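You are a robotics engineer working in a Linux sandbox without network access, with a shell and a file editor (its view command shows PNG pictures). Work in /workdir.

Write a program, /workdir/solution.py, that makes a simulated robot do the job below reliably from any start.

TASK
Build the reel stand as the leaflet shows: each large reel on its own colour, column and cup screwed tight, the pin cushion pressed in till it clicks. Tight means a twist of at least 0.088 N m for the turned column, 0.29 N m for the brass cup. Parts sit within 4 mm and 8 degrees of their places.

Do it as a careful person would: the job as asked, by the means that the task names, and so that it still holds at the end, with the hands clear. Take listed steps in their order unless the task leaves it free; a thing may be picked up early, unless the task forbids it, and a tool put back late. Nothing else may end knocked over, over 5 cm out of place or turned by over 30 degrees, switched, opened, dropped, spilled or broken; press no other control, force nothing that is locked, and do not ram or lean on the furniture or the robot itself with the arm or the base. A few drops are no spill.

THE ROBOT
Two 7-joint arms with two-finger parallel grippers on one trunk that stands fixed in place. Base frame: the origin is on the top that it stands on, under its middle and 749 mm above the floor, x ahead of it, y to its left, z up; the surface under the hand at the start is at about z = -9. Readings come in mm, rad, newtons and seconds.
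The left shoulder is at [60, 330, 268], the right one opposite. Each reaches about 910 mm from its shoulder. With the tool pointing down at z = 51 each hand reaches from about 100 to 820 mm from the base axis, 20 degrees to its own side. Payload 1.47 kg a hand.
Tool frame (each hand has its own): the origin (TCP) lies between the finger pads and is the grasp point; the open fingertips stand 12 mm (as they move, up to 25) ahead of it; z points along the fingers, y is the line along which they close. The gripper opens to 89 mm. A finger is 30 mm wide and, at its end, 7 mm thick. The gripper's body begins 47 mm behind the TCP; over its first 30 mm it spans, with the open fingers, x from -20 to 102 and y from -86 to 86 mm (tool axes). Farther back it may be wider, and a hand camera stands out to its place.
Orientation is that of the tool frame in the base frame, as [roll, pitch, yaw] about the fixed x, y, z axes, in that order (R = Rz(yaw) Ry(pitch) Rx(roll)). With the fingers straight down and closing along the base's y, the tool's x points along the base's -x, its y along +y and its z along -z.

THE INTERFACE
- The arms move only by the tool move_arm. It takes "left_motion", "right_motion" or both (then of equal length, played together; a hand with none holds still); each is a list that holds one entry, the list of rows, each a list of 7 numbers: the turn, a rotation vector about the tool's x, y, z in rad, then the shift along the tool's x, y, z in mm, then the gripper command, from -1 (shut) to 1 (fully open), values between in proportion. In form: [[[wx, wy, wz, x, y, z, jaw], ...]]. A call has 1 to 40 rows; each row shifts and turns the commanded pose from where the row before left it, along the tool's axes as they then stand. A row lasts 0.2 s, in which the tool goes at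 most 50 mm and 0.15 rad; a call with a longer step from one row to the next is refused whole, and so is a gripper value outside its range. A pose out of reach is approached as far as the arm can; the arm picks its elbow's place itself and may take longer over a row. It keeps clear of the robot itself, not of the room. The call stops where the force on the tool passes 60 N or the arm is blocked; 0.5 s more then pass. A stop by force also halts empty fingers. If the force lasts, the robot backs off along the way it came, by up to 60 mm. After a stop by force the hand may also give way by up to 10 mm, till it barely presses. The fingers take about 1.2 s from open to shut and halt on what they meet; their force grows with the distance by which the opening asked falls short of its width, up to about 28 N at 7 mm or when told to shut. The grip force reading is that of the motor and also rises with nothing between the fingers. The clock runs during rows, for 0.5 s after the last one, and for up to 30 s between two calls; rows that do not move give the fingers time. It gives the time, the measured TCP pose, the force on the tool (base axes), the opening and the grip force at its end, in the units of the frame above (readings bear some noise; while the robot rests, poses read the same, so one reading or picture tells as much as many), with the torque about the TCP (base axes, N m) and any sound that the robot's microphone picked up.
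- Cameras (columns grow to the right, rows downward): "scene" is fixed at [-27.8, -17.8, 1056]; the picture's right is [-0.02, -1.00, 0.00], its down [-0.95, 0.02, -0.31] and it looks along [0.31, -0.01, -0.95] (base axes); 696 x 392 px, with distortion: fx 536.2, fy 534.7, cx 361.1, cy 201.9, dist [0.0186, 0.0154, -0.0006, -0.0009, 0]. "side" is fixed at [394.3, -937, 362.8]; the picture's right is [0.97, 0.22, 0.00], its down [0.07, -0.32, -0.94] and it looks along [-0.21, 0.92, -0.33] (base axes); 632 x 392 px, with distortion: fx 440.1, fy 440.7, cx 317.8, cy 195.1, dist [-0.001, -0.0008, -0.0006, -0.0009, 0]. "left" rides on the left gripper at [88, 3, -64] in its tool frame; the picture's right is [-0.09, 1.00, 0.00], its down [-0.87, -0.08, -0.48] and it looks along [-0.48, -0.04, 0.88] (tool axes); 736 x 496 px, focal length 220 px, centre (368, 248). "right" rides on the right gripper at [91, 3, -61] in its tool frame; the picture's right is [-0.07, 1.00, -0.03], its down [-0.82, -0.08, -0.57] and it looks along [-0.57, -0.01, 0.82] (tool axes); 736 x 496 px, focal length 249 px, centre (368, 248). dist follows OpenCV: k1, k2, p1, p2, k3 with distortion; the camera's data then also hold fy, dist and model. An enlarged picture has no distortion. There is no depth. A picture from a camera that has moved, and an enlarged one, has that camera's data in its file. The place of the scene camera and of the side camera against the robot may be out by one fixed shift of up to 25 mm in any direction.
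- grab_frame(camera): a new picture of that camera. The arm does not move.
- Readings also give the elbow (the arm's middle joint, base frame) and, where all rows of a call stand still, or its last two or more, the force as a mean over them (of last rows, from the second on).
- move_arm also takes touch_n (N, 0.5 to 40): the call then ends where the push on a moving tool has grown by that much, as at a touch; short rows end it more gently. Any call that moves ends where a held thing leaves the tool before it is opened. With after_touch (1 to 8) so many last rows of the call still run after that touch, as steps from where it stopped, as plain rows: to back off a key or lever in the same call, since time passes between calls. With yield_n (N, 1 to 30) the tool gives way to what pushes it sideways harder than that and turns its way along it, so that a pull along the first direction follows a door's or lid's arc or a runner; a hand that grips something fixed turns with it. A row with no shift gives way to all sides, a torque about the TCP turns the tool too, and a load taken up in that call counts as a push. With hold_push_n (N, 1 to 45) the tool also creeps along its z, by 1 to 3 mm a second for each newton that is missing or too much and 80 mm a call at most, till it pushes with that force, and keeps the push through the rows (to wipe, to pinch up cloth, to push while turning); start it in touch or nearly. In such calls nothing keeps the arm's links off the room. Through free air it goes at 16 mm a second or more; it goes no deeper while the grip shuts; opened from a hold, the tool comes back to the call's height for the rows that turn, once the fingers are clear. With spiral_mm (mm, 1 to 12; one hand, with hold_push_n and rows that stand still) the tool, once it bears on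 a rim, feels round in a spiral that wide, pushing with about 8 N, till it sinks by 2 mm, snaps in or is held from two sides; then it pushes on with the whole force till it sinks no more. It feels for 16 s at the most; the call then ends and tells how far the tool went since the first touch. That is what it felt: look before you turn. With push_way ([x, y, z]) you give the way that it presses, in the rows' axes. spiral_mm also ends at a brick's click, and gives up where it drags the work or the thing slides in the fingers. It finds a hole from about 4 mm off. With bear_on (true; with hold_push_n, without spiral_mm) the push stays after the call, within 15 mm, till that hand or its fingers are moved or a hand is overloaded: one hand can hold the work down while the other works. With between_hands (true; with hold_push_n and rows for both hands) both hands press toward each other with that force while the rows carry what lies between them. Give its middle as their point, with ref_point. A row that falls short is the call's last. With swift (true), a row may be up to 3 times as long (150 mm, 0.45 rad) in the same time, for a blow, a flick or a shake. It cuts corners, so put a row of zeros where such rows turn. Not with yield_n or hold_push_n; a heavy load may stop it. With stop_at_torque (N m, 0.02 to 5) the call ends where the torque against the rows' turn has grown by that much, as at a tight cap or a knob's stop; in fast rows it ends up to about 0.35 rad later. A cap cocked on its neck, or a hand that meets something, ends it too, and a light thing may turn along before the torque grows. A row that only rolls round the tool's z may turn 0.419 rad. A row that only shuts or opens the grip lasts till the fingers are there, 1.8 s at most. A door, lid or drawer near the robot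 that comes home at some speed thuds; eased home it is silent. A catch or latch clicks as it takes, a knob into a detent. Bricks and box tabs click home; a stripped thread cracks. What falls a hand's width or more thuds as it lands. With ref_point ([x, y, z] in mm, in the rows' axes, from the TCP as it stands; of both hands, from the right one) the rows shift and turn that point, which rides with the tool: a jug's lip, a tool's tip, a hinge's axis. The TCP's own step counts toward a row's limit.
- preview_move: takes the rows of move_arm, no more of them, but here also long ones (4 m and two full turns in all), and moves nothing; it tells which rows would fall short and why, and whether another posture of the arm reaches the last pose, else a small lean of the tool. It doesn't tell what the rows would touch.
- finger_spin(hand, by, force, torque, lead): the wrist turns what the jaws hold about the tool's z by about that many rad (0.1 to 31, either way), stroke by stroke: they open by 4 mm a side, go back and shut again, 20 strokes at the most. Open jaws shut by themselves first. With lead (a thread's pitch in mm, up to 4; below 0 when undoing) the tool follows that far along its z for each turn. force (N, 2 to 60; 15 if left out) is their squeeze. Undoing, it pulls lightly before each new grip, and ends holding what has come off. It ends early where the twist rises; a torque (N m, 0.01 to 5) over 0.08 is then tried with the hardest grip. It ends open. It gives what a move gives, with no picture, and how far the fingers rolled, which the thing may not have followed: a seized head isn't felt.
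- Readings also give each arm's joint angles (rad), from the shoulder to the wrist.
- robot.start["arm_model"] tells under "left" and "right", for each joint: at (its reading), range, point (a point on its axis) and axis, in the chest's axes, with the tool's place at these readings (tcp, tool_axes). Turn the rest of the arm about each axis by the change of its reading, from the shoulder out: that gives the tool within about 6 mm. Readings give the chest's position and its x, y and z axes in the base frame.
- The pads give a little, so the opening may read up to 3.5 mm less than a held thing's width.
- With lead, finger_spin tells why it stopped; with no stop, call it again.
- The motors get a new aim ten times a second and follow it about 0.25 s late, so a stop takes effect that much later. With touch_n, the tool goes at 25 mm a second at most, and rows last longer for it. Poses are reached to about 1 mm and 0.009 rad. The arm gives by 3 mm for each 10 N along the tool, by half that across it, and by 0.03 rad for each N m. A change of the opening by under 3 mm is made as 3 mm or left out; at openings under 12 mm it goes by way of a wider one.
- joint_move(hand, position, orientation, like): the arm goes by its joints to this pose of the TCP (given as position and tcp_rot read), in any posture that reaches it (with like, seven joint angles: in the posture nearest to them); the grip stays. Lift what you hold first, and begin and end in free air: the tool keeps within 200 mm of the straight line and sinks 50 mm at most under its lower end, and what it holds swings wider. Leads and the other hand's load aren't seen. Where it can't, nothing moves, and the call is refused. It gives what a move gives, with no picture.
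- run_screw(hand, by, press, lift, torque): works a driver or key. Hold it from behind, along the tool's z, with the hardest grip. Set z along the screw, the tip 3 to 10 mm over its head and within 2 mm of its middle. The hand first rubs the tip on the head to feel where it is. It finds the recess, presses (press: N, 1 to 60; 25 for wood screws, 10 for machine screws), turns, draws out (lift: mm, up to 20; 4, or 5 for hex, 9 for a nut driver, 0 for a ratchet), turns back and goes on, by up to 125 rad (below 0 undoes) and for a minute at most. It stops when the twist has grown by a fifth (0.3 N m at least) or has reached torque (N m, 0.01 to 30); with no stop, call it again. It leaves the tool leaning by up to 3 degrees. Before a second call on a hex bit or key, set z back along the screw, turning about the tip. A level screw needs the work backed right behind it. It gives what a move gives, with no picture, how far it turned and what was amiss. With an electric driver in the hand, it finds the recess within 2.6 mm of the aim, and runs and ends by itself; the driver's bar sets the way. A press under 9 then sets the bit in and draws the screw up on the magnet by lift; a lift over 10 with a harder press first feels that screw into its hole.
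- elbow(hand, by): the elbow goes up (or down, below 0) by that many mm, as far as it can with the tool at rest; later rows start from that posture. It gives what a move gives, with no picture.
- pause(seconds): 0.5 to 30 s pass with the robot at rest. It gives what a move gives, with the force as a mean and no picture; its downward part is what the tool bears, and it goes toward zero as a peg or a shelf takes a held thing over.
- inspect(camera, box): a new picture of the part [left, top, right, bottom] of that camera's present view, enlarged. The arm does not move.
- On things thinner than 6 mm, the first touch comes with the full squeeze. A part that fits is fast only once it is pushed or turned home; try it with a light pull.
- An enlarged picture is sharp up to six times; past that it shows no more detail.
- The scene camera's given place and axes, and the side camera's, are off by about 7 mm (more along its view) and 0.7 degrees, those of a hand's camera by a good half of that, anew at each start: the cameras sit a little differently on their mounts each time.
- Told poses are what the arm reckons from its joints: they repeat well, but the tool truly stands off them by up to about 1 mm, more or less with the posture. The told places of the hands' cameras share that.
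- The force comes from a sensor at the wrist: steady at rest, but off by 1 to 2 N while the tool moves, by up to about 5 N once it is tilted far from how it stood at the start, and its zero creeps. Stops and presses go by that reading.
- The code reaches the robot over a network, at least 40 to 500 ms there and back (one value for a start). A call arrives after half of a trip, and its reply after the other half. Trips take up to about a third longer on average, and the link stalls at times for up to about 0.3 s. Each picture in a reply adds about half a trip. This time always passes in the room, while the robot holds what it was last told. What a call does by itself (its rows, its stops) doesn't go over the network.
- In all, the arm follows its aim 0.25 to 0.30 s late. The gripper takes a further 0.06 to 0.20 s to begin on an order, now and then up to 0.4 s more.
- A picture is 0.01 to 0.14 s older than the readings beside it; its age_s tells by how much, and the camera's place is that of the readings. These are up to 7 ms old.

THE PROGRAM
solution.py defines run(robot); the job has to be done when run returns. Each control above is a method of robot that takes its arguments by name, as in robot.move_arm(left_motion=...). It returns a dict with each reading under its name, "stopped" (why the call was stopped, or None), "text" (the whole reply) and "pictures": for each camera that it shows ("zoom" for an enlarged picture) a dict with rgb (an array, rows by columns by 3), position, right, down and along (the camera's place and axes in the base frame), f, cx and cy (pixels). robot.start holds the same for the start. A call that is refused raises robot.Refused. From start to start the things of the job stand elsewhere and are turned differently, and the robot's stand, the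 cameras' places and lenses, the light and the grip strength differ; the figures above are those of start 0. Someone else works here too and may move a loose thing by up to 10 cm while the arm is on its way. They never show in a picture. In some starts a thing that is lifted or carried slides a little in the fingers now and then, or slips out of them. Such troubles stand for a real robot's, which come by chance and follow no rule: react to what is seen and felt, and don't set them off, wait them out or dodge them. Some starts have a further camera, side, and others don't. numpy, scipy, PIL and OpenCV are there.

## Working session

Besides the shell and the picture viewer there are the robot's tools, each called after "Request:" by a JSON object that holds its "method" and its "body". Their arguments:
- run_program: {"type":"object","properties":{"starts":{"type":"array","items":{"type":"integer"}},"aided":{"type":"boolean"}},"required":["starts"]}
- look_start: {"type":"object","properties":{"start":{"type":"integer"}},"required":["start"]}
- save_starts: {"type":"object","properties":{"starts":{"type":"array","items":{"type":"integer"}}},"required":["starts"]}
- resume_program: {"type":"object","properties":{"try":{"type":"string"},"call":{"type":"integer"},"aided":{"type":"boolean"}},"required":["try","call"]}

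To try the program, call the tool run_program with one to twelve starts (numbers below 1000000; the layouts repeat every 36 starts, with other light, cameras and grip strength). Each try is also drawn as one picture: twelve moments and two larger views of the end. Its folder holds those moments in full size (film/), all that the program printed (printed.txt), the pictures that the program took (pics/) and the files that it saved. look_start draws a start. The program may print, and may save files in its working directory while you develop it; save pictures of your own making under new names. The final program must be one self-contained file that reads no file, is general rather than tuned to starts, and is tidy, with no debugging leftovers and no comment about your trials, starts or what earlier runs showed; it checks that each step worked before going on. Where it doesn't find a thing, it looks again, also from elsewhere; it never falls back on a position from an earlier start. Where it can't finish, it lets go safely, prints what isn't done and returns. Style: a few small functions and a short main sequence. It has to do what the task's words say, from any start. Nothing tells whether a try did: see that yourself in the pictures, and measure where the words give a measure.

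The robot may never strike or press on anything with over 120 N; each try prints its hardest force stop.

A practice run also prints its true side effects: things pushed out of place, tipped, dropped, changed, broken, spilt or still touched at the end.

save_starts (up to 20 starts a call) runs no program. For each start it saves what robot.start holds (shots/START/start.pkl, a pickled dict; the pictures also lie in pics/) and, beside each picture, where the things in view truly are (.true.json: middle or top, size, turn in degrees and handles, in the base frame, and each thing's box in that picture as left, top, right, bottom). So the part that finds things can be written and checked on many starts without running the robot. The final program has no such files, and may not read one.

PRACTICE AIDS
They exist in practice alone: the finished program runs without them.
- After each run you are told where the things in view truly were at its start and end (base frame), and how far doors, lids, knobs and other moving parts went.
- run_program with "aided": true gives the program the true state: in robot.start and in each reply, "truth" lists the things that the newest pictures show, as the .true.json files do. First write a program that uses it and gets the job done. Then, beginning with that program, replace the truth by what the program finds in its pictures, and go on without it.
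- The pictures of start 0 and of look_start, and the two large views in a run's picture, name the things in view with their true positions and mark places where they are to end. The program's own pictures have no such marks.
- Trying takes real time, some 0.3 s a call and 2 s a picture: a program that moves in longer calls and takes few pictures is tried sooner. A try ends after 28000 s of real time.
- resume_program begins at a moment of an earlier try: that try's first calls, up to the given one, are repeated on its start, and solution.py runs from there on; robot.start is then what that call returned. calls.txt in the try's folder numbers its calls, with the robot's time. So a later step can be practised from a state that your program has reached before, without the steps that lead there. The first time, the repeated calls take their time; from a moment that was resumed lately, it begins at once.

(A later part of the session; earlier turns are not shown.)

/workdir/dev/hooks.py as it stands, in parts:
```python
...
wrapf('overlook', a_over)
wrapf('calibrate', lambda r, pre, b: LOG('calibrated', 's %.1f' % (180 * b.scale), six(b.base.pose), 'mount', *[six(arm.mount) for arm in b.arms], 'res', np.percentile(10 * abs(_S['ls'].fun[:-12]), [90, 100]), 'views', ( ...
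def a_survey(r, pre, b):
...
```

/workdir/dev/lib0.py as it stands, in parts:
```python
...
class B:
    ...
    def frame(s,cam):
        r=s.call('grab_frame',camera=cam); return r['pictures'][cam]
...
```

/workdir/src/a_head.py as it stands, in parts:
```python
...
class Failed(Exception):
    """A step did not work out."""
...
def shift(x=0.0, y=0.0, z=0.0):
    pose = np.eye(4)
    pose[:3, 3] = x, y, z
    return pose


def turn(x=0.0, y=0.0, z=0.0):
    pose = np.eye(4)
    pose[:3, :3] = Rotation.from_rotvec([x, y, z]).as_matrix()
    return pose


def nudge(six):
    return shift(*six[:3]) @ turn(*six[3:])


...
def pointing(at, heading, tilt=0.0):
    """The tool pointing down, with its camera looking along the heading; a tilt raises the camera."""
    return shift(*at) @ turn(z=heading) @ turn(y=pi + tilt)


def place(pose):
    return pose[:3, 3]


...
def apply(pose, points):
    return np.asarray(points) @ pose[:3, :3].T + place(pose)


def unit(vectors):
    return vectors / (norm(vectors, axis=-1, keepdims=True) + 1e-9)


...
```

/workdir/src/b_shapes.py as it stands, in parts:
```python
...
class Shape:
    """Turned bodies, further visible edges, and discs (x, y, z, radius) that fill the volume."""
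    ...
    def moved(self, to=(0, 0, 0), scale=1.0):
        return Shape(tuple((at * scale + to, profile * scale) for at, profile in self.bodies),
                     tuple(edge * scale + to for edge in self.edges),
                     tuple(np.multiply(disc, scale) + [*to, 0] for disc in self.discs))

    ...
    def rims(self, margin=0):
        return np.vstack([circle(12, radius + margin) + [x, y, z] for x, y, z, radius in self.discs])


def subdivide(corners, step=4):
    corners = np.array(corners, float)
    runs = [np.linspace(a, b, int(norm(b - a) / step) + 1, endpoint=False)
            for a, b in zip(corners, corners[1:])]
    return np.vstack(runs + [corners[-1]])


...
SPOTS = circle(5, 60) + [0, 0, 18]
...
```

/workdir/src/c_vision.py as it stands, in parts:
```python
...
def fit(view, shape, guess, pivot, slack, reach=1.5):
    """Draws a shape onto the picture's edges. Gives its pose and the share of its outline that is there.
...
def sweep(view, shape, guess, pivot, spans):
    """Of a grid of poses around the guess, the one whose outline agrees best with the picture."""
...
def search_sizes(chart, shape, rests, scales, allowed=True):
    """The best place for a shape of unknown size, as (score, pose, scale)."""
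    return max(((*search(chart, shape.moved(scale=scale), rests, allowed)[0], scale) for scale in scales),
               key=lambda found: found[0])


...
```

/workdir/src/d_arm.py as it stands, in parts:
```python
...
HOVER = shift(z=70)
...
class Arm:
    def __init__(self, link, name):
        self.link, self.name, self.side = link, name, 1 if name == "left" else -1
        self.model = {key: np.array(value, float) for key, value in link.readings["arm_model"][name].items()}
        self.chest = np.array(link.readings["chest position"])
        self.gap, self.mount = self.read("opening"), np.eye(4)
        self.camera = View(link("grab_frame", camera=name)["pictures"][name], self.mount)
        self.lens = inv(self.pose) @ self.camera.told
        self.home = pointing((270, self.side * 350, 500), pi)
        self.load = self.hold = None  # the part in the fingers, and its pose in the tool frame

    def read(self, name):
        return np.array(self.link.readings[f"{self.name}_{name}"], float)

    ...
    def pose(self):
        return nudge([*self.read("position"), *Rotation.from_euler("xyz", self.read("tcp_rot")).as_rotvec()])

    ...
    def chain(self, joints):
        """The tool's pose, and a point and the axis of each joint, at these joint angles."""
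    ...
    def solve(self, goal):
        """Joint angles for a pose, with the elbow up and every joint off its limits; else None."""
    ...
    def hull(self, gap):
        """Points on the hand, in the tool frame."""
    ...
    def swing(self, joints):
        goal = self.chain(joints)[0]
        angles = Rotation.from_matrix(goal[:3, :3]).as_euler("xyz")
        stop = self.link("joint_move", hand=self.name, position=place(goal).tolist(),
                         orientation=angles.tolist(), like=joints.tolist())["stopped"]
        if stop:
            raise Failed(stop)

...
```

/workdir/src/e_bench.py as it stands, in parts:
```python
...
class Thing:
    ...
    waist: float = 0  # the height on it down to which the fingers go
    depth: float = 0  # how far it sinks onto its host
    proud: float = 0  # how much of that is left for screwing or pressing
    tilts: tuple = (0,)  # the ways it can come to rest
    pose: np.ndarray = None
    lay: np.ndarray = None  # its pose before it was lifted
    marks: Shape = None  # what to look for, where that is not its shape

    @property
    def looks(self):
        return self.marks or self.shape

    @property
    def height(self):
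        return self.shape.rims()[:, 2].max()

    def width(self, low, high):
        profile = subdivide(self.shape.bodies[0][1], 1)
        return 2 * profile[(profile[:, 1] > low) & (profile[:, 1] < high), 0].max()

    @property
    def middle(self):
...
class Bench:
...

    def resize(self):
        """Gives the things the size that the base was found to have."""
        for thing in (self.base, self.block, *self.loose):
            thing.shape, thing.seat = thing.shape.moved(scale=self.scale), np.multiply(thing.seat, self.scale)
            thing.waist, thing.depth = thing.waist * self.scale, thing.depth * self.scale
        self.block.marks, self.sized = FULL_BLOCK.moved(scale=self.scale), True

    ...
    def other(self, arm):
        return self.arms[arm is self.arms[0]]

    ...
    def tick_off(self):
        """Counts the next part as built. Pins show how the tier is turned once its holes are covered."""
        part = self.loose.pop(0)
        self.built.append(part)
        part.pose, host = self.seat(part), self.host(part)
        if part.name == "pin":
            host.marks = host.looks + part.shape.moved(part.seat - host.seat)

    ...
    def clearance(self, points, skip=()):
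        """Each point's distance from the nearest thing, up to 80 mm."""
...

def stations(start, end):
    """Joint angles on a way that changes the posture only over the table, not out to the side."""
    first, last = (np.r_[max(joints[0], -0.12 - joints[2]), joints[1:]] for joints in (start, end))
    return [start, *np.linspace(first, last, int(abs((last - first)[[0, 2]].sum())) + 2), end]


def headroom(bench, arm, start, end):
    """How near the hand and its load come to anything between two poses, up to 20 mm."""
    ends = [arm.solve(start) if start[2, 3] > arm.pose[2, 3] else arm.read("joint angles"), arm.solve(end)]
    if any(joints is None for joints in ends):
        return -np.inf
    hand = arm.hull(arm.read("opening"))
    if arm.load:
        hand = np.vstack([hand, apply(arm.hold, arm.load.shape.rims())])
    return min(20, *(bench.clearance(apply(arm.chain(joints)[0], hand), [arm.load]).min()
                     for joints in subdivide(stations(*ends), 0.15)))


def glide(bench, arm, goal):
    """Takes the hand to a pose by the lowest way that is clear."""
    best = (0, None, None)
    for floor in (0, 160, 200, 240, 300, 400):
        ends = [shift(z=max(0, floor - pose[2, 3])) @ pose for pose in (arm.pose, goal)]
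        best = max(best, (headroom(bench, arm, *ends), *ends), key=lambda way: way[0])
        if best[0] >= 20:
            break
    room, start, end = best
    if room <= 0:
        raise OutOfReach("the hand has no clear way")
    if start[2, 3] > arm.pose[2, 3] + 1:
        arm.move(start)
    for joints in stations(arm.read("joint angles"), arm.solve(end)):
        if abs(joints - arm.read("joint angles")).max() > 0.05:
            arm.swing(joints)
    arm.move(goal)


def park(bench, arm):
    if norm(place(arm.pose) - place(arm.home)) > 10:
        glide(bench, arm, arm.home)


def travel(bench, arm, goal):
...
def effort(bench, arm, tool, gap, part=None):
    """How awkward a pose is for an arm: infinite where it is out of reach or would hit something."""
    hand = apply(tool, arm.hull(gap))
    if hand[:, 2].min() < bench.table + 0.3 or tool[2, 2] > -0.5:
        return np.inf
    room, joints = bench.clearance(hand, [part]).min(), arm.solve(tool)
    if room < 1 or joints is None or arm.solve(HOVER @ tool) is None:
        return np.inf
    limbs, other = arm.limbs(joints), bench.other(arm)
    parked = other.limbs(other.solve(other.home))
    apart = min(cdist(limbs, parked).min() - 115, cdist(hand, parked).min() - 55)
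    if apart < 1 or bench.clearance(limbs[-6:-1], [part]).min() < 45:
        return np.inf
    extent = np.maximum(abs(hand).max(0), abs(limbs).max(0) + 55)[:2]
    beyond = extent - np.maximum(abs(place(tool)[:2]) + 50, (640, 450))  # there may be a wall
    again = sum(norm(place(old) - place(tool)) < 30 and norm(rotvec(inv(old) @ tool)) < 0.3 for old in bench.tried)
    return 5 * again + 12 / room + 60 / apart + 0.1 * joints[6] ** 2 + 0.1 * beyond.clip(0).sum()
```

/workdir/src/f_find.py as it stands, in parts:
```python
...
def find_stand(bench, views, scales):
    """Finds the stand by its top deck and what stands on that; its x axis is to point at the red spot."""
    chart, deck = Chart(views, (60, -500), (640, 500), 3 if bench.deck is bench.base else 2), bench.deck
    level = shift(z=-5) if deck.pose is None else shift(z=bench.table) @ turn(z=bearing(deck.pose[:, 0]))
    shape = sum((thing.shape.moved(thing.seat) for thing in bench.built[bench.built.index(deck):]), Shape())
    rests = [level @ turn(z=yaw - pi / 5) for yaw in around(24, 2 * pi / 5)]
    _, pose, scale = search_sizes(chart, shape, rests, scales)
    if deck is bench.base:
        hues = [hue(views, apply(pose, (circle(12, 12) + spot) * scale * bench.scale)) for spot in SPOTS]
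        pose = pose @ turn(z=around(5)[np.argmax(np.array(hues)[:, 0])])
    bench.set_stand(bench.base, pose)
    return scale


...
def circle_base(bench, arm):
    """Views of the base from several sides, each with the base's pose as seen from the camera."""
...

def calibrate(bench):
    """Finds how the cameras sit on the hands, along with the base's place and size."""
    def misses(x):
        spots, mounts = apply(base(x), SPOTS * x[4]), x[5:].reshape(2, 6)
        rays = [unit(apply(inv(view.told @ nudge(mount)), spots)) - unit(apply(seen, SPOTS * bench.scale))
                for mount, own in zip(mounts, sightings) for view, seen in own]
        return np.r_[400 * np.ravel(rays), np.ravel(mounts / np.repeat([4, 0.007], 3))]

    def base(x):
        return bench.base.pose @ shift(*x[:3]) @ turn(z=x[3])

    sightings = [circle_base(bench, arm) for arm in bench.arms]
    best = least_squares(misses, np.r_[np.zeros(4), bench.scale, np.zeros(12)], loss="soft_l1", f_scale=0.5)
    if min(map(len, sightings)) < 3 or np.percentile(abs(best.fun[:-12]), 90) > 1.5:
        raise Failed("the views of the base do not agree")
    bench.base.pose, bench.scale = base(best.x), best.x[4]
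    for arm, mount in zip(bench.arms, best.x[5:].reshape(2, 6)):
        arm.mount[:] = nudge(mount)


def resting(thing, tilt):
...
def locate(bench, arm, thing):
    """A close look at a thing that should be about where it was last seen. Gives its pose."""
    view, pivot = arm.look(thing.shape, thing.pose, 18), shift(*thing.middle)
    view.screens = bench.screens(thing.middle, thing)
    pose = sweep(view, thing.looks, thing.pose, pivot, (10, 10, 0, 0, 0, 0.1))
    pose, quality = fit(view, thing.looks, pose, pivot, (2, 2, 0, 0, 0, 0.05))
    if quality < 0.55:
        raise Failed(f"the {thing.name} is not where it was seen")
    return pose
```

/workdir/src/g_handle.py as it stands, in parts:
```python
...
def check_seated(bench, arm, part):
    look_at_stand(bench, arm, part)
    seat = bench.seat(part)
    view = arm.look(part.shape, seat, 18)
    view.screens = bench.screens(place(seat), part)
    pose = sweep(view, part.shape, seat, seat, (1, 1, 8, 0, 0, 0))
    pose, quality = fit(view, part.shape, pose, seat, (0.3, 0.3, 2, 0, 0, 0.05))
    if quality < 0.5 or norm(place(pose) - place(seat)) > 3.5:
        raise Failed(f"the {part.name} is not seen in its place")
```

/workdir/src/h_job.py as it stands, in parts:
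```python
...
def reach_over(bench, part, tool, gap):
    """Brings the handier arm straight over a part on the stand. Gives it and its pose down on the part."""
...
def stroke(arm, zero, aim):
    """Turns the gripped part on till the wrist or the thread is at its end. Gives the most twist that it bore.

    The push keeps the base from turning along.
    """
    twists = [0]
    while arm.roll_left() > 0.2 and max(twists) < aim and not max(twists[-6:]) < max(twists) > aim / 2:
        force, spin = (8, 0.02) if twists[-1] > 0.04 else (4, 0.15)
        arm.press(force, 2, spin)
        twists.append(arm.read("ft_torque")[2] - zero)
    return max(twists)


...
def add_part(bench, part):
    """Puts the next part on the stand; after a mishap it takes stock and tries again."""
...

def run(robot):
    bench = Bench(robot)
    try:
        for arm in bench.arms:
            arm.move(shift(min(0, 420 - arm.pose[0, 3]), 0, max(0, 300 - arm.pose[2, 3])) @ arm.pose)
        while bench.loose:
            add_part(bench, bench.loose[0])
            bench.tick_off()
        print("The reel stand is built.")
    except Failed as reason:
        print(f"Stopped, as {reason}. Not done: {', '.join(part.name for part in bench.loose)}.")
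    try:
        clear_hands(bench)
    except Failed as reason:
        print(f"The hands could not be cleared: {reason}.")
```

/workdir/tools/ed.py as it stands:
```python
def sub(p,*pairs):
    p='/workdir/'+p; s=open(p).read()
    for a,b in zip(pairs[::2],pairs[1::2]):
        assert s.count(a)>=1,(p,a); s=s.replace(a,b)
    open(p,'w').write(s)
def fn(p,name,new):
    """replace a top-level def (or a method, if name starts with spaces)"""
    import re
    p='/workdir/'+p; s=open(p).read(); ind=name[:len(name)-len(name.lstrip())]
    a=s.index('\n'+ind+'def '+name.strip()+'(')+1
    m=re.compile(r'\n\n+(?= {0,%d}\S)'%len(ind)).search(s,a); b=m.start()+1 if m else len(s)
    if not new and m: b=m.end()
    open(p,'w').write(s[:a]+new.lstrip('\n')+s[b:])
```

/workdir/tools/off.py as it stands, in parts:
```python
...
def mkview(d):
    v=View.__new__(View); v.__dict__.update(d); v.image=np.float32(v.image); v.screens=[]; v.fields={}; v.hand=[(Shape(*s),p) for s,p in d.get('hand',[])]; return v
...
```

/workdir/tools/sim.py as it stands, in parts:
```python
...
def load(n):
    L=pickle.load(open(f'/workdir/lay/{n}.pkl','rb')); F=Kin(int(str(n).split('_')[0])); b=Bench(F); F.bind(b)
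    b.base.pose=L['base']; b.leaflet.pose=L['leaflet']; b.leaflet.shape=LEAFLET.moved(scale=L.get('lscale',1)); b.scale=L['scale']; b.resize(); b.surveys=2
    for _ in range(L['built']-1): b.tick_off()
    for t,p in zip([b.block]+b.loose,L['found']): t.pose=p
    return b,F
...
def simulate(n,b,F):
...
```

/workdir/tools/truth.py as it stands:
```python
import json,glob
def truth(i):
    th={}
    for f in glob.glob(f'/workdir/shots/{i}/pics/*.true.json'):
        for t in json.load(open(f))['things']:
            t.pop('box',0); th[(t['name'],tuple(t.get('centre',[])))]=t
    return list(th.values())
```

```bash
cd /workdir && for s in 213 184; do d=runs/027_start$s; n=$(grep -n "PART small" $d/log.txt | tail -1 | cut -d: -f1); sed -n "$n,\$p" $d/log.txt | cut -c1-200 | awk '{k=$0; sub(/^[0-9]+ /,"",k); if(k==p){c++}else{if(c)print "   x" c+1; c=0; print}; p=k}' | head -42; echo; done
```

```text
793 PART small reel t 1158.3 cpu 148
799       l p [56.9, 223.4, 400.1] j7 0.021 F [2.1, -0.4, -0.8] Tz 0.09 o 88.8 g 0.0   the arm was blocked (forearm on somethi
799 FAILED in glide stopped in row 1 (left hand): the arm was blocked (forearm on something outside); the commanded pose is now the measured one q 0.88
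799 FAILED in hover stopped in row 1 (left hand): the arm was blocked (forearm on something outside); the commanded pose is now the measured one q 0.88
804   done clear_hands
835 survey base [272.3 -74.8 169.5] block [ 416 -299    8]; small [ 54 225  13]; cushi [ 340 -236   13] cpu 182
835   done make_room
841       l p [56.2, 223.0, 400.2] j7 0.016 F [2.0, -0.6, -0.5] Tz 0.07 o 88.8 g 0.1   the arm was blocked (forearm on somethi
841 FAILED in glide stopped in row 1 (left hand): the arm was blocked (forearm on something outside); the commanded pose is now the measured one q 0.44
841 FAILED in hover stopped in row 1 (left hand): the arm was blocked (forearm on something outside); the commanded pose is now the measured one q 0.44
846   done clear_hands
876 survey base [272.3 -74.5 169.7] block [ 415 -299    8]; small [ 54 225  13]; cushi [ 341 -236   13] cpu 216
876   done make_room
882       l p [56.2, 223.2, 400.0] j7 0.017 F [2.0, -0.2, -0.4] Tz 0.1 o 88.8 g 0.0   the arm was blocked (forearm on somethi
882 FAILED in glide stopped in row 1 (left hand): the arm was blocked (forearm on something outside); the commanded pose is now the measured one q 0.36
882 FAILED in hover stopped in row 1 (left hand): the arm was blocked (forearm on something outside); the commanded pose is now the measured one q 0.36
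887   done clear_hands
919 survey base [272.  -74.6 169.4] block [ 415 -299    8]; small [ 453 -527   11]T89; cushi [ 340 -237   13] cpu 248
923   hover the small reel right [ 472.6 -524.9   26.4] tilt 0.00 rank 0 cost 21.8 of 2 (-1.5707963267948966,)
924 FAILED in locate the small reel is not where it was seen q 0.14
931   done clear_hands
963 survey base [272.5 -74.9 169.2] block [ 416 -299    8]; small [ 489 -665   11]T89; cushi [ 340 -237   13] cpu 279
967   hover the small reel right [ 509.4 -663.1   26.4] tilt 0.00 rank 0 cost 21.9 of 2 (-1.5707963267948966,)
968 FAILED in locate the small reel is not where it was seen q 0.28
975   done clear_hands
1007 survey base [272.3 -74.9 169.4] block [ 416 -299    8]; small None; cushi [ 341 -236   13] cpu 309
1013   done clear_hands
1044 survey base [272.3 -74.6 169.5] block [ 416 -299    8]; small None; cushi [ 340 -236   13] cpu 340
1044 FAILED in add_part the small reel could not be fitted q 0.36
   x2
1049   done clear_hands

728 PART small reel t 1017.1 cpu 150
736     ["left hand out of reach, approached as far as the arm can: row 3 (row 3: the arm would meet the robot's body; short by 11.0 mm and 0.0 rad)"]
737     ["left hand would fall short: row 1 (row 1: the arm would meet the robot's body; short by 278.0 mm and 0.0 rad; no clear posture reaches the last pose f"]
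745 FAILED in glide joint_move was refused: it found no way there; nothing moved q 0.80
   x2
746 FAILED in hover no hand can get at the small reel q 0.80
747 FAILED in glide joint_move was refused: it found no way there; nothing moved q 0.80
747 FAILED in hover no hand can get at the small reel q 0.80
752   done clear_hands
784 survey base [183.2 124.1  62.2] block [231 396   5]; small [ 91 250  10]; cushi [359 316  10] cpu 184
784   done make_room
791     ["left hand out of reach, approached as far as the arm can: row 3 (row 3: the arm would meet the robot's body; short by 10.0 mm and 0.0 rad)"]
792     ["left hand would fall short: row 1 (row 1: the arm would meet the robot's body; short by 277.0 mm and 0.0 rad; no clear posture reaches the last pose f"]
800 FAILED in glide joint_move was refused: it found no way there; nothing moved q 0.26
   x2
801 FAILED in hover no hand can get at the small reel q 0.26
802 FAILED in glide joint_move was refused: it found no way there; nothing moved q 0.26
802 FAILED in hover no hand can get at the small reel q 0.26
807   done clear_hands
837 survey base [183.5 124.2  62.2] block [231 396   5]; small [ 91 250  10]; cushi [359 316  10] cpu 221
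837   done make_room
844     ["left hand out of reach, approached as far as the arm can: row 3 (row 3: the arm would meet the robot's body; short by 10.0 mm and 0.0 rad)"]
845     ["left hand would fall short: row 1 (row 1: the arm would meet the robot's body; short by 277.0 mm and 0.0 rad; no clear posture reaches the last pose f"]
853 FAILED in glide joint_move was refused: it found no way there; nothing moved q 0.36
   x2
854 FAILED in hover no hand can get at the small reel q 0.36
855 FAILED in glide joint_move was refused: it found no way there; nothing moved q 0.36
855 FAILED in hover no hand can get at the small reel q 0.36
860   done clear_hands
892 survey base [183.4 124.6  62.2] block [231 396   5]; small None; cushi [359 316  10] cpu 258
897   done clear_hands
927 survey base [183.5 124.2  62.2] block [231 395   5]; small [445  -8   7]T89; cushi [359 316  10] cpu 291
933   hover the small reel left [424.6 -10.1  23. ] tilt 0.00 rank 0 cost 21.7 of 2 (-1.5707963267948966,)
934 FAILED in locate the small reel is not where it was seen q 0.11
940   done clear_hands
971 survey base [183.2 124.5  62.1] block [231 396   5]; small [ 483 -495    7]T89; cushi [359 316  10] cpu 324
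975   hover the small reel right [ 463.1 -496.6   23. ] tilt 0.00 rank 0 cost 22.5 of 2 (-1.5707963267948966,)
976 FAILED in locate the small reel is not where it was seen q 0.32
983   done clear_hands
1015 survey base [183.5 124.3  62. ] block [231 396   5]; small None; cushi [359 316  10] cpu 355
1015 FAILED in add_part the small reel could not be fitted q 0.29
   x2
```

View /workdir/runs/027_start184/film.png

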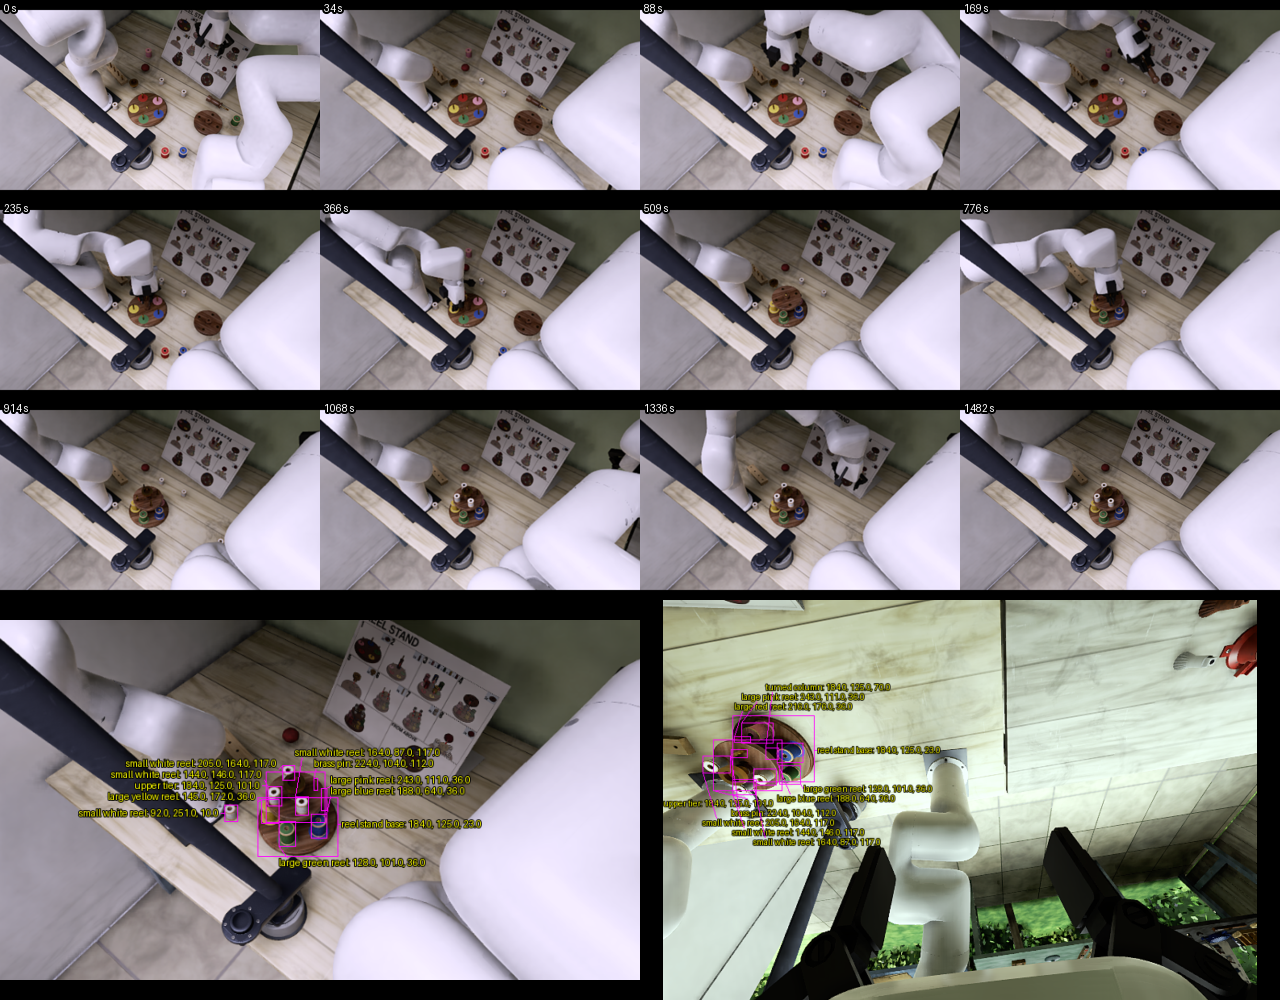

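```bash
cd /workdir && cat tools/why.py; python3 - <<'EOF'
import pickle,numpy as np,glob
np.set_printoptions(precision=2,suppress=True,linewidth=200)
s=pickle.load(open('/workdir/shots/4/start.pkl','rb'))
for k,v in s['arm_model']['left'].items(): print(k,np.array(v).tolist())
P=[]
for n in range(36):
    try: L=pickle.load(open(f'/workdir/lay/{n}.pkl','rb'))
    except: continue
    names=['block','column']+['large']*5+['tier','cup']+['pin']*4+['small']*4+['cushion']
    for nm,p in zip(names,L['found']):
        if p is not None: P.append((n,nm,*p[:2,3].round()))
for p in P:
    x,y=p[2:]
    d=min(np.hypot(x-60,abs(y)-330),999)
    if d<150 or np.hypot(x,y)<140 or abs(y)>470 or x<40: print(p,round(d),round(np.hypot(x,y)))
EOF
```

```text
exec(open('/workdir/tools/sim.py').read())
n=sys.argv[1]; b,F=load(n); xy=np.array(eval(sys.argv[2]))
part=min((t for t in b.loose if t.pose is not None),key=lambda t:norm(t.middle[:2]-xy))
while b.loose[0] is not part: b.tick_off()
rows=[]
for arm in b.arms:
  level=0 if part.pose[2,2]>.99 else bearing(part.pose[2])
  for lean in LEANS+FOOT_LEANS:
    t,w=grasp(part,lean)
    for sp in around(24):
        tool=part.pose@turn(z=level+sp)@t; hand=apply(tool,arm.hull(w+10))
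        if hand[:,2].min()<b.table+.3 or tool[2,2]>-.5: continue
        rooms={(x.name,*x.middle[:2].round()):b.clearance(hand,[y for y in b.things() if y is not x]) for x in b.things([part])}
        k=min(rooms,key=lambda k:rooms[k].min()); j=arm.solve(tool); ap=-99
        if j is not None and arm.solve(HOVER@tool) is not None:
            o=b.other(arm); pk=o.limbs(o.solve(o.home)); ap=min(cdist(arm.limbs(j),pk).min()-130,cdist(hand,pk).min()-55); lc=b.clearance(arm.limbs(j)[-6:-1],[part]).min()-45
            rows.append((min(ap,rooms[k].min(),lc),'%s lean %.2f spin %.0f room %.1f %s at %s apart %.0f limb %.0f'%(arm.name,lean,np.degrees(sp),rooms[k].min(),k[0],arm.hull(w+10)[rooms[k].argmin()].round(),ap,lc)))
for r in sorted(rows,reverse=True)[:4]: print(n,r[1])
at [-1.41965, -0.6353, -0.05969, 2.5419, -0.03718, 1.2329, 1.68616]
range [[-3.05433, 3.05433], [-2.02458, 2.05949], [-3.05433, 3.05433], [-0.05236, 3.15905], [-3.05433, 3.05433], [-1.65806, 3.10669], [-3.05433, 3.05433]]
point [[60.0, 330.0, 0.0], [60.0, 330.0, 0.0], [33.8, 158.1, 235.9], [37.1, 200.3, 267.0], [74.4, 547.2, 227.0], [74.4, 547.2, 227.0], [83.2, 622.8, 130.1]]
axis [[0.0, 0.0, -1.0], [-0.9886, 0.1506, 0.0], [0.0894, 0.5866, -0.8049], [-0.9941, 0.1029, -0.0354], [-0.1088, -0.9376, 0.3302], [-0.9934, 0.1151, -0.0004], [-0.0005, -0.0013, 1.0]]
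slides [False, False, False, False, False, False, False]
tcp [83.3, 623.0, -19.7]
tool_axes [[-1.0, 0.0001, -0.0005], [0.0001, 1.0, 0.0013], [0.0005, 0.0013, -1.0]]
(0, 'large', np.float64(194.0), np.float64(-292.0)) 139 351
(0, 'cushion', np.float64(123.0), np.float64(231.0)) 117 262
(1, 'small', np.float64(130.0), np.float64(10.0)) 328 130
(1, 'small', np.float64(124.0), np.float64(208.0)) 138 242
(2, 'large', np.float64(214.0), np.float64(575.0)) 289 614
(2, 'cushion', np.float64(175.0), np.float64(279.0)) 126 329
(4, 'large', np.float64(72.0), np.float64(-70.0)) 260 100
(4, 'large', np.float64(152.0), np.float64(519.0)) 210 541
(4, 'small', np.float64(93.0), np.float64(252.0)) 85 269
(5, 'small', np.float64(184.0), np.float64(-411.0)) 148 450
(6, 'large', np.float64(187.0), np.float64(-313.0)) 128 365
(6, 'small', np.float64(127.0), np.float64(221.0)) 128 255
(7, 'large', np.float64(429.0), np.float64(-510.0)) 411 666
(7, 'small', np.float64(345.0), np.float64(-504.0)) 334 611
(8, 'large', np.float64(172.0), np.float64(376.0)) 121 413
(9, 'large', np.float64(170.0), np.float64(-272.0)) 124 321
(10, 'large', np.float64(393.0), np.float64(483.0)) 366 623
(10, 'cushion', np.float64(118.0), np.float64(-1.0)) 334 118
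(12, 'large', np.float64(94.0), np.float64(77.0)) 255 122
(12, 'large', np.float64(178.0), np.float64(418.0)) 147 454
(13, 'large', np.float64(117.0), np.float64(61.0)) 275 132
(13, 'small', np.float64(188.0), np.float64(368.0)) 134 413
(16, 'large', np.float64(198.0), np.float64(-378.0)) 146 427
(16, 'cup', np.float64(311.0), np.float64(-507.0)) 307 595
(17, 'large', np.float64(202.0), np.float64(315.0)) 143 374
(18, 'large', np.float64(174.0), np.float64(313.0)) 115 358
(18, 'large', np.float64(70.0), np.float64(208.0)) 122 219
(19, 'block', np.float64(192.0), np.float64(394.0)) 147 438
(19, 'large', np.float64(108.0), np.float64(228.0)) 113 252
(19, 'pin', np.float64(173.0), np.float64(394.0)) 130 430
(19, 'pin', np.float64(135.0), np.float64(393.0)) 98 416
(20, 'large', np.float64(40.0), np.float64(232.0)) 100 235
(20, 'large', np.float64(15.0), np.float64(79.0)) 255 80
(20, 'small', np.float64(150.0), np.float64(-317.0)) 91 351
(20, 'cushion', np.float64(193.0), np.float64(320.0)) 133 374
(21, 'large', np.float64(111.0), np.float64(42.0)) 292 119
(21, 'large', np.float64(62.0), np.float64(189.0)) 141 199
(21, 'cushion', np.float64(115.0), np.float64(222.0)) 121 250
(22, 'large', np.float64(104.0), np.float64(234.0)) 106 256
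(23, 'large', np.float64(171.0), np.float64(344.0)) 112 384
(23, 'small', np.float64(99.0), np.float64(-237.0)) 101 257
(24, 'tier', np.float64(26.0), np.float64(-161.0)) 172 163
(25, 'large', np.float64(150.0), np.float64(224.0)) 139 270
(26, 'large', np.float64(157.0), np.float64(430.0)) 139 458
(26, 'small', np.float64(182.0), np.float64(272.0)) 135 327
(27, 'small', np.float64(191.0), np.float64(338.0)) 131 388
(29, 'large', np.float64(82.0), np.float64(32.0)) 299 88
(29, 'small', np.float64(150.0), np.float64(-260.0)) 114 300
(31, 'small', np.float64(117.0), np.float64(-33.0)) 302 122
(31, 'small', np.float64(167.0), np.float64(241.0)) 139 293
(33, 'small', np.float64(52.0), np.float64(225.0)) 105 231
(35, 'column', np.float64(142.0), np.float64(241.0)) 121 280
(35, 'large', np.float64(184.0), np.float64(405.0)) 145 445
(35, 'large', np.float64(154.0), np.float64(-389.0)) 111 418
```

```bash
cd /workdir && cp -r src /tmp/src_bak28 && cat > /tmp/e.py <<'EOF'
exec(open('/workdir/tools/ed.py').read())
sub('src/d_arm.py','''        self.home = pointing((270, self.side * 350, 500), pi)
''','''        tuck = 1.7 if name == "left" else 0  # turns the shoulder's housing away from the other arm
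        self.rest = np.array([tuck, 0, -tuck, 2.3, 0, 2.5, 0])
''')
fn('src/e_bench.py','stations','''def stations(start, end):
    """Joint angles on a way that changes the posture only over the table, not out to the side."""
    first, last = ways = np.array([start, end])
    ways[:, 2] = np.maximum(ways[:, 2], -0.4)
    ways[:, 0] = np.maximum([start[0] + start[2], end[0] + end[2]], -0.12) - ways[:, 2]
    return [start, *np.linspace(first, last, int(abs((last - first)[[0, 2]].sum())) + 2), end]
''')
fn('src/e_bench.py','headroom','''def headroom(bench, arm, start, end, goal):
    """How near the hand and its load come to anything, up to 20 mm, on a way to the goal by two raised poses."""
    now = arm.read("joint angles")
    ends = [arm.solve(start) if start[2, 3] > arm.pose[2, 3] else now, arm.solve(end), arm.solve(goal)]
    if any(joints is None for joints in ends):
        return -np.inf
    way = subdivide(stations(*ends[:2]), 0.15)
    spreads = [abs(arm.limbs(joints)[:, 1]).max() + 55 for joints in (now, ends[2], *way)]
    if max(spreads) > max(ROOM[1], *spreads[:2]) + 20:
        return -np.inf
    hand = arm.hull(arm.read("opening"))
    if arm.load:
        hand = np.vstack([hand, apply(arm.hold, arm.load.shape.rims())])
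    return min(20, *(bench.clearance(apply(arm.chain(joints)[0], hand), [arm.load]).min() for joints in way))
''')
sub('src/e_bench.py','headroom(bench, arm, *ends), *ends)','headroom(bench, arm, *ends, goal), *ends)',
 '''def stations(''','''ROOM = (640, 450)  # how far ahead and aside the arms may go freely; beyond that there may be a wall


def stations(''',
 ''' + 50, (640, 450))  # there may be a wall''',''' + 50, ROOM)''',
 '''    limbs, other = arm.limbs(joints), bench.other(arm)
    parked = other.limbs(other.solve(other.home))
''','''    other = bench.other(arm)
    limbs, parked = np.vstack([arm.limbs(raised), arm.limbs(joints)]), other.limbs(other.rest)
''',
 '''    room, joints = bench.clearance(hand, [part]).min(), arm.solve(tool)
    if room < 1 or joints is None or arm.solve(HOVER @ tool) is None:
''','''    room = bench.clearance(hand, [part]).min()
    if room < 1 or (joints := arm.solve(tool)) is None or (raised := arm.solve(HOVER @ tool)) is None:
''')
fn('src/e_bench.py','park','''def park(bench, arm):
    if abs(arm.read("joint angles") - arm.rest).max() > 0.2:
        glide(bench, arm, arm.chain(arm.rest)[0])
        arm.swing(arm.rest)
''')
fn('src/f_find.py','calibrate','''def calibrate(bench):
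    """Finds how the cameras sit on the hands, along with the base's place and size and how the arms disagree."""
    def misses(x):
        spots, mounts = apply(base(x), SPOTS * x[4]), x[8:].reshape(2, 6)
        rays = [unit(apply(inv(view.told @ nudge(mount)), spots + arm.side * x[5:8]))
                - unit(apply(seen, SPOTS * bench.scale))
                for arm, mount, own in zip(bench.arms, mounts, sightings) for view, seen in own]
        return np.r_[400 * np.ravel(rays), 2 * x[5:8], np.ravel(mounts / np.repeat([4, 0.007], 3))]

    def base(x):
        return bench.base.pose @ shift(*x[:3]) @ turn(z=x[3])

    sightings = [circle_base(bench, arm) for arm in bench.arms]
    best = least_squares(misses, np.r_[np.zeros(4), bench.scale, np.zeros(15)], loss="soft_l1", f_scale=0.5)
    if min(map(len, sightings)) < 3 or np.percentile(abs(best.fun), 85) > 1.5:
        raise Failed("the views of the base do not agree")
    bench.base.pose, bench.scale = base(best.x), best.x[4]
    for arm, mount in zip(bench.arms, best.x[8:].reshape(2, 6)):
        arm.mount[:] = nudge(mount)
''')
sub('dev/hooks.py',"fun[:-12]","fun[:-15]","(len(_S['ls'].fun) - 12)","(len(_S['ls'].fun) - 15)")
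sub('tools/why.py',"o.solve(o.home)","o.rest","-130","-115")
EOF
python3 /tmp/e.py && tools/mk && python3 --version && cat tools/dv.py && python3 - <<'EOF'
exec(open('/workdir/tools/sim.py').read())
b,F=load(4)
for a in b.arms:
    T,P,_=a.chain(a.rest); print(T.round(2),P.round(),a.solve(T), a.limbs(a.rest)[:,1].max()+55, apply(T,a.hull(89)).max(0))
EOF
tools/simall 4 20 33 18
```

```text
1342 /workdir/solution.py
Python 3.13.15
import pickle,glob,sys,os,time
sys.path.insert(0,"/workdir/tools")
for f in sorted(glob.glob('/workdir/src/[a-y]_*.py')): exec(compile(open(f).read(),f,'exec'))
np.set_printoptions(precision=2,suppress=True,linewidth=170)
def T4(pr):
    T=np.eye(4); T[:3,3]=pr[0]; T[:3,:3]=pr[1]; return T
def draw(view,items,name,n=400):
    im=np.ascontiguousarray((np.exp(view.image)-15).clip(0,255).astype('u1')[:,:,::-1])
    for (shape,pose),c in zip(items,[(0,255,0),(255,0,255),(255,255,0)]*20):
        try: P,_=view.outline(shape,pose,n)
        except Failed: continue
        for p in view.project(P): cv2.circle(im,(int(p.real*16),int(p.imag*16)),16,c,-1,cv2.LINE_AA,4)
    cv2.imwrite(name,im); return name
def mont(fs,n=3,out='/tmp/m1.png'): os.system(f'python3 /workdir/tools/mont.py {out} {n} '+' '.join(fs))
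[[ -0.09  -0.    -1.   166.88]
 [ -0.    -1.     0.   330.14]
 [ -1.     0.     0.09 336.47]
 [  0.     0.     0.     1.  ]] [[ 60. 330. 268.]
 [ 60. 330. 268.]
 [ 60. 330. 561.]
 [112. 330. 561.]
 [419. 330. 390.]
 [419. 330. 390.]
 [316. 330. 323.]] [-0.25 -0.    0.25  2.3   0.    2.5   0.  ] 455.1347164907784 [298.57 420.64 384.81]
[[  -0.09    0.     -1.    166.76]
 [   0.     -1.     -0.   -329.78]
 [  -1.     -0.      0.09  336.34]
 [   0.      0.      0.      1.  ]] [[  60. -330.  268.]
 [  60. -330.  268.]
 [  60. -330.  561.]
 [ 112. -330.  561.]
 [ 419. -330.  390.]
 [ 419. -330.  390.]
 [ 316. -330.  323.]] [-0.25  0.    0.25  2.3   0.    2.5   0.  ] -204.7734262881794 [ 298.46 -239.27  384.67]
4 57s ext 718 598 y 519 b 133 | column r (416,-78) c22/4 l-1.6; small reel l (88,242) c27/2 l-0.8; FAIL small reel [ 93. 252.]
18 54s ext 504 495 y 434 b 176 | column r (178,-91) c22/3 l-1.6
20 53s ext 612 491 y 432 b 145 | column l (341,323) c21/2 l-1.6; large reel r (16,84) c14/6 l-0.6; small reel r (155,-317) c12/13 l-0.6
33 54s ext 509 473 y 241 b -73 | column r (444,-11) c21/4 l-1.6
```

```bash
cd /workdir && python3 - <<'EOF'
exec(open('/workdir/tools/sim.py').read())
b,F=load(4); a=b.arms[0]
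j=a.solve(pointing((270,350,500),pi)); print(j,a.chain(j)[1].round().tolist())
for j4 in (0.8,0.95,1.1,1.25,1.4):
  for t in (0,.3):
    j=np.array([1.7,0,-1.7,j4,0,pi-j4+t,0]); T,P,_=a.chain(j); h=apply(T,a.hull(89)); print(j4,t,place(T).round(),P[-2:].round().tolist(),h.max(0).round(),h.min(0).round(), a.solve(T) is not None)
print([ (n,pickle.load(open(f'/workdir/lay/{n}.pkl','rb'))['leaflet'][:2,3].round().tolist()) for n in range(36) if n!=30])
EOF
```

```text
[-0.25 -0.67  0.07  1.8   0.05  2.02 -0.18] [[60.0, 330.0, 268.0], [60.0, 330.0, 268.0], [-118.0, 285.0, 497.0], [-77.0, 292.0, 530.0], [195.0, 337.0, 747.0], [195.0, 337.0, 747.0], [270.0, 350.0, 650.0]]
0.8 0 [380. 330. 608.] [[304.0, 330.0, 855.0], [380.0, 330.0, 758.0]] [498. 421. 738.] [324. 240. 584.] True
0.8 0.3 [304. 330. 597.] [[304.0, 330.0, 855.0], [348.0, 330.0, 740.0]] [441. 421. 733.] [275. 240. 569.] True
0.95 0 [422. 330. 576.] [[346.0, 330.0, 823.0], [422.0, 330.0, 726.0]] [540. 421. 706.] [366. 240. 552.] True
0.95 0.3 [345. 330. 565.] [[346.0, 330.0, 823.0], [390.0, 330.0, 708.0]] [483. 421. 701.] [317. 240. 537.] True
1.1 0 [458. 330. 539.] [[382.0, 330.0, 785.0], [458.0, 330.0, 688.0]] [576. 421. 669.] [402. 240. 514.] True
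1.1 0.3 [382. 330. 527.] [[382.0, 330.0, 785.0], [426.0, 330.0, 670.0]] [519. 421. 663.] [354. 240. 499.] True
1.25 0 [489. 330. 496.] [[413.0, 330.0, 742.0], [489.0, 330.0, 645.0]] [607. 421. 626.] [433. 240. 471.] True
1.25 0.3 [413. 330. 484.] [[413.0, 330.0, 742.0], [457.0, 330.0, 627.0]] [550. 421. 620.] [384. 240. 456.] True
1.4 0 [513. 330. 449.] [[437.0, 330.0, 696.0], [513.0, 330.0, 599.0]] [630. 421. 579.] [457. 240. 424.] True
1.4 0.3 [436. 330. 437.] [[437.0, 330.0, 696.0], [481.0, 330.0, 580.0]] [574. 421. 573.] [408. 240. 409.] True
[(0, [524.0, 7.0]), (1, [461.0, -59.0]), (2, [512.0, 58.0]), (3, [554.0, -2.0]), (4, [470.0, 118.0]), (5, [515.0, -26.0]), (6, [551.0, 64.0]), (7, [560.0, -176.0]), (8, [560.0, 4.0]), (9, [506.0, -8.0]), (10, [557.0, 67.0]), (11, [557.0, -14.0]), (12, [503.0, 160.0]), (13, [512.0, 118.0]), (14, [542.0, -29.0]), (15, [545.0, 40.0]), (16, [512.0, -32.0]), (17, [536.0, 61.0]), (18, [476.0, 163.0]), (19, [530.0, 19.0]), (20, [437.0, 79.0]), (21, [530.0, 4.0]), (22, [557.0, -8.0]), (23, [557.0, -92.0]), (24, [479.0, -161.0]), (25, [545.0, -2.0]), (26, [536.0, 178.0]), (27, [509.0, 124.0]), (28, [512.0, -56.0]), (29, [557.0, 79.0]), (31, [473.0, 73.0]), (32, [536.0, 106.0]), (33, [524.0, -65.0]), (34, [566.0, 157.0]), (35, [503.0, 37.0])]
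```

```bash
cd /workdir && cat > /tmp/e.py <<'EOF'
exec(open('/workdir/tools/ed.py').read())
sub('src/d_arm.py','2.3, 0, 2.5, 0]','1.1, 0, 2.35, 0]')
EOF
python3 /tmp/e.py && tools/mk && tools/simall 4 20 33 18; python3 tools/why.py 4 93,252
```

```text
1342 /workdir/solution.py
4 56s ext 718 598 y 519 b 133 | column r (416,-78) c22/4 l-1.6; FAIL column [417. -95.]; small reel r (90,247) c20/2 l-0.6
18 52s ext 504 495 y 434 b 176 | column r (319,-279) c21/4 l-1.6; FAIL column [271. 379.]
20 52s ext 612 491 y 432 b 145 | column l (341,323) c21/4 l-1.6; large reel r (16,84) c14/6 l-0.6
33 53s ext 509 466 y 241 b -73 | column r (444,-11) c21/4 l-1.6; FAIL column [428. -11.]
4 left lean -0.80 spin 60 room 2.0 large reel at [  8. -64. -47.] apart 347 limb 32
4 right lean -0.60 spin 60 room 1.4 robot at [ 3. 21. 24.] apart 76 limb 18
4 right lean 0.60 spin 240 room 0.4 robot at [102. -18. -52.] apart 51 limb 18
4 right lean -0.45 spin 75 room -0.2 robot at [-9. 25. 24.] apart 56 limb 13
```

```bash
cd /workdir && python3 - <<'EOF'
exec(open('/workdir/tools/sim.py').read())
b,F=load(33)
_h=headroom
def headroom(bench,arm,start,end,goal):
    r=_h(bench,arm,start,end,goal)
    if r==-np.inf:
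        now=arm.read('joint angles'); e=arm.solve(end)
        print(arm.name,place(end),now,e, e is not None and np.array([abs(arm.limbs(j)[:,1]).max()+55 for j in subdivide(stations(now,e),.5)]).round())
    return r
b.loose=b.loose[:1]
simulate(33,b,F)
EOF
```

```text
left [320.01 171.16 302.12] [ 1.7   0.   -1.7   1.1   0.    2.35  0.  ] [-0.25 -0.77  0.16  2.62  0.89  1.49  1.26] [455. 455. 455. 455. 455. 472. 477. 473. 462. 445. 426. 426.]
left [320.01 171.16 302.12] [ 1.7   0.   -1.7   1.1   0.    2.35  0.  ] [-0.25 -0.77  0.16  2.62  0.89  1.49  1.26] [455. 455. 455. 455. 455. 472. 477. 473. 462. 445. 426. 426.]
left [320.01 171.16 302.12] [ 1.7   0.   -1.7   1.1   0.    2.35  0.  ] [-0.25 -0.77  0.16  2.62  0.89  1.49  1.26] [455. 455. 455. 455. 455. 472. 477. 473. 462. 445. 426. 426.]
left [320.01 171.16 302.12] [ 1.7   0.   -1.7   1.1   0.    2.35  0.  ] [-0.25 -0.77  0.16  2.62  0.89  1.49  1.26] [455. 455. 455. 455. 455. 472. 477. 473. 462. 445. 426. 426.]
left [320.01 171.16 302.12] [ 1.7   0.   -1.7   1.1   0.    2.35  0.  ] [-0.25 -0.77  0.16  2.62  0.89  1.49  1.26] [455. 455. 455. 455. 455. 472. 477. 473. 462. 445. 426. 426.]
left [320.01 171.16 400.  ] [ 1.7   0.   -1.7   1.1   0.    2.35  0.  ] [-0.25 -0.75  0.11  2.36  0.85  1.67  1.42] [455. 455. 455. 455. 455. 475. 480. 473. 456. 432. 432.]
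column: the hand has no clear way
33 1s ext 509 455 y -11 b -73 | column r (444,-11) c21/4 l-1.6; FAIL column [428. -11.]
```

```bash
cd /workdir && cat > /tmp/e.py <<'EOF'
exec(open('/workdir/tools/ed.py').read())
fn('src/e_bench.py','stations','''def stations(start, end):
    """Joint angles on a way that changes the posture only over the table, and not with the shoulder tucked in."""
    def ahead(joints):
        swivel = 0.25 if joints[2] < -1 else joints[2]
        return np.r_[max(joints[0] + joints[2], -0.12) - swivel, joints[1], swivel, joints[3:]]

    first, last = ahead(start), ahead(end)
    return [start, *np.linspace(first, last, int(abs((last - first)[[0, 2]].sum())) + 2), end]
''')
sub('src/e_bench.py','''    def resize(self):''','''    @property
    def crown(self):
        """The shape of the top deck with all that stands on it, in the base's frame."""
        return sum((thing.shape.moved(thing.seat) for thing in self.built[self.built.index(self.deck):]), Shape())

    def resize(self):''')
sub('src/f_find.py','''    shape = sum((thing.shape.moved(thing.seat) for thing in bench.built[bench.built.index(deck):]), Shape())
''','','search_sizes(chart, shape, rests, scales)','search_sizes(chart, bench.crown, rests, scales)',
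'''    pose = sweep(view, thing.looks, thing.pose, pivot, (10, 10, 0, 0, 0, 0.1))
''','''    shape, spin = (bench.crown.moved(-thing.seat), 0.5) if thing is bench.deck else (thing.looks, 0.1)
    pose = sweep(view, shape, thing.pose, pivot, (10, 10, 0, 0, 0, spin))
''')
sub('src/h_job.py','''    twists = [0]
''','''    twists = [0.05]  # so that it begins slowly
''','if twists[-1] > 0.04 else','if max(twists[-2:]) > 0.04 else',
'''def run(robot):''','''def review(bench):
    """Looks at the small reels once more; any that has come off is to be fitted anew."""
    for part in [part for part in bench.built if part.name == "small reel"]:
        try:
            check_seated(bench, reach_over(bench, part, shift(z=100), 0)[0], part)
        except Failed:
            bench.built.remove(part)
            bench.loose.append(replace(part, pose=None))


def build(bench):
    while bench.loose:
        add_part(bench, bench.loose[0])
        bench.tick_off()


def run(robot):''',
'''        while bench.loose:
            add_part(bench, bench.loose[0])
            bench.tick_off()
''','''        build(bench)
        review(bench)
        build(bench)
''')
EOF
python3 /tmp/e.py && tools/mk dev/hooks.py && tools/simall 4 33
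```

```text
1454 /workdir/solution.py
4 52s ext 718 598 y 519 b 133 | column r (416,-78) c22/4 l-1.6; small reel r (90,247) c20/2 l-0.6
33 51s ext 509 455 y 241 b -73 | column r (444,-11) c21/4 l-1.6
```

```bash
cd /workdir && cat > /tmp/e.py <<'EOF'
exec(open('/workdir/tools/ed.py').read())
sub('src/g_handle.py','(1, 1, 8, 0, 0, 0)','(2, 2, 8, 0, 0, 0)','(0.3, 0.3, 2, 0, 0, 0.05)','(0.5, 0.5, 2, 0, 0, 0.05)','place(seat)) > 3.5','place(seat)) > 5')
EOF
python3 /tmp/e.py && tools/mk dev/hooks.py && cat > /tmp/t.py <<'EOF'
exec(open('/workdir/tools/off.py').read())
for f in sorted(glob.glob('/workdir/runs/027_start*/v*seated*.pkl')):
    D=pickle.load(open(f,'rb')); v=mkview(D['view']); v.screens=[(Shape(*s),p) for s,p in D['view']['screens']]; sh=Shape(*D['shape']); seat=D['guess']; o=[]
    for sp,sl in ((1,.3),(2,.5)):
        p=sweep(v,sh,seat,seat,(sp,sp,8,0,0,0)); p,q=fit(v,sh,p,seat,(sl,sl,2,0,0,.05)); o.append((q,norm(place(p)-place(seat))))
    if min(o)[0]<.85 or max(x[1] for x in o)>2.5: print(f[-27:], 'h%.0f'%sh.rims()[:,2].max(),np.round(o,2).tolist())
EOF
python3 /tmp/t.py; df -h /workdir | tail -1
```

```text
1454 /workdir/solution.py
7_start184/v0272_seated.pkl h45 [[0.83, 0.99], [0.81, 0.79]]
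7_start184/v0294_seated.pkl h45 [[0.82, 0.54], [0.81, 0.54]]
7_start184/v0549_seated.pkl h45 [[0.93, 1.98], [0.93, 2.94]]
7_start184/v0600_seated.pkl h45 [[0.94, 1.74], [0.94, 3.07]]
7_start184/v0728_seated.pkl h31 [[0.8, 1.26], [0.8, 1.41]]
7_start198/v0615_seated.pkl h44 [[0.94, 2.17], [0.94, 3.37]]
/v0242_check_seated_bad.pkl h50 [[0.28, 4.94], [0.28, 5.12]]
/v0303_check_seated_bad.pkl h50 [[0.27, 4.89], [0.28, 4.44]]
/v0359_check_seated_bad.pkl h50 [[0.27, 4.88], [0.29, 4.76]]
/v0420_check_seated_bad.pkl h50 [[0.28, 2.98], [0.3, 2.51]]
/v0476_check_seated_bad.pkl h50 [[0.27, 4.51], [0.27, 4.49]]
/v0537_check_seated_bad.pkl h50 [[0.31, 4.57], [0.29, 4.6]]
/v0591_check_seated_bad.pkl h50 [[0.24, 4.8], [0.25, 4.79]]
7_start204/v0544_seated.pkl h41 [[0.95, 2.43], [0.95, 3.92]]
7_start204/v0567_seated.pkl h41 [[0.94, 2.43], [0.94, 4.6]]
7_start204/v0590_seated.pkl h41 [[0.95, 1.43], [0.96, 2.6]]
7_start204/v0636_seated.pkl h28 [[0.85, 0.22], [0.83, 2.75]]
7_start209/v1049_seated.pkl h44 [[0.95, 3.07], [0.95, 3.9]]
7_start209/v1104_seated.pkl h44 [[0.95, 2.48], [0.95, 3.3]]
7_start209/v1277_seated.pkl h30 [[0.49, 1.7], [0.96, 2.74]]
7_start210/v0606_seated.pkl h46 [[0.95, 3.05], [0.95, 3.52]]
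7_start213/v0272_seated.pkl h43 [[0.82, 1.31], [0.82, 1.2]]
7_start213/v0599_seated.pkl h43 [[0.95, 1.72], [0.95, 2.69]]
7_start213/v0622_seated.pkl h43 [[0.95, 1.82], [0.95, 3.12]]
7_start213/v0645_seated.pkl h43 [[0.95, 1.83], [0.95, 2.82]]
7_start213/v0694_seated.pkl h30 [[0.84, 0.56], [0.84, 0.39]]
7_start215/v0670_seated.pkl h44 [[0.95, 2.66], [0.95, 4.09]]
7_start215/v0698_seated.pkl h44 [[0.94, 2.03], [0.94, 3.06]]
7_start215/v0773_seated.pkl h30 [[0.77, 1.86], [0.77, 0.94]]
7_start215/v0898_seated.pkl h30 [[0.93, 3.11], [0.95, 2.89]]
/dev/vda        252G   14G   68G  17% /
```

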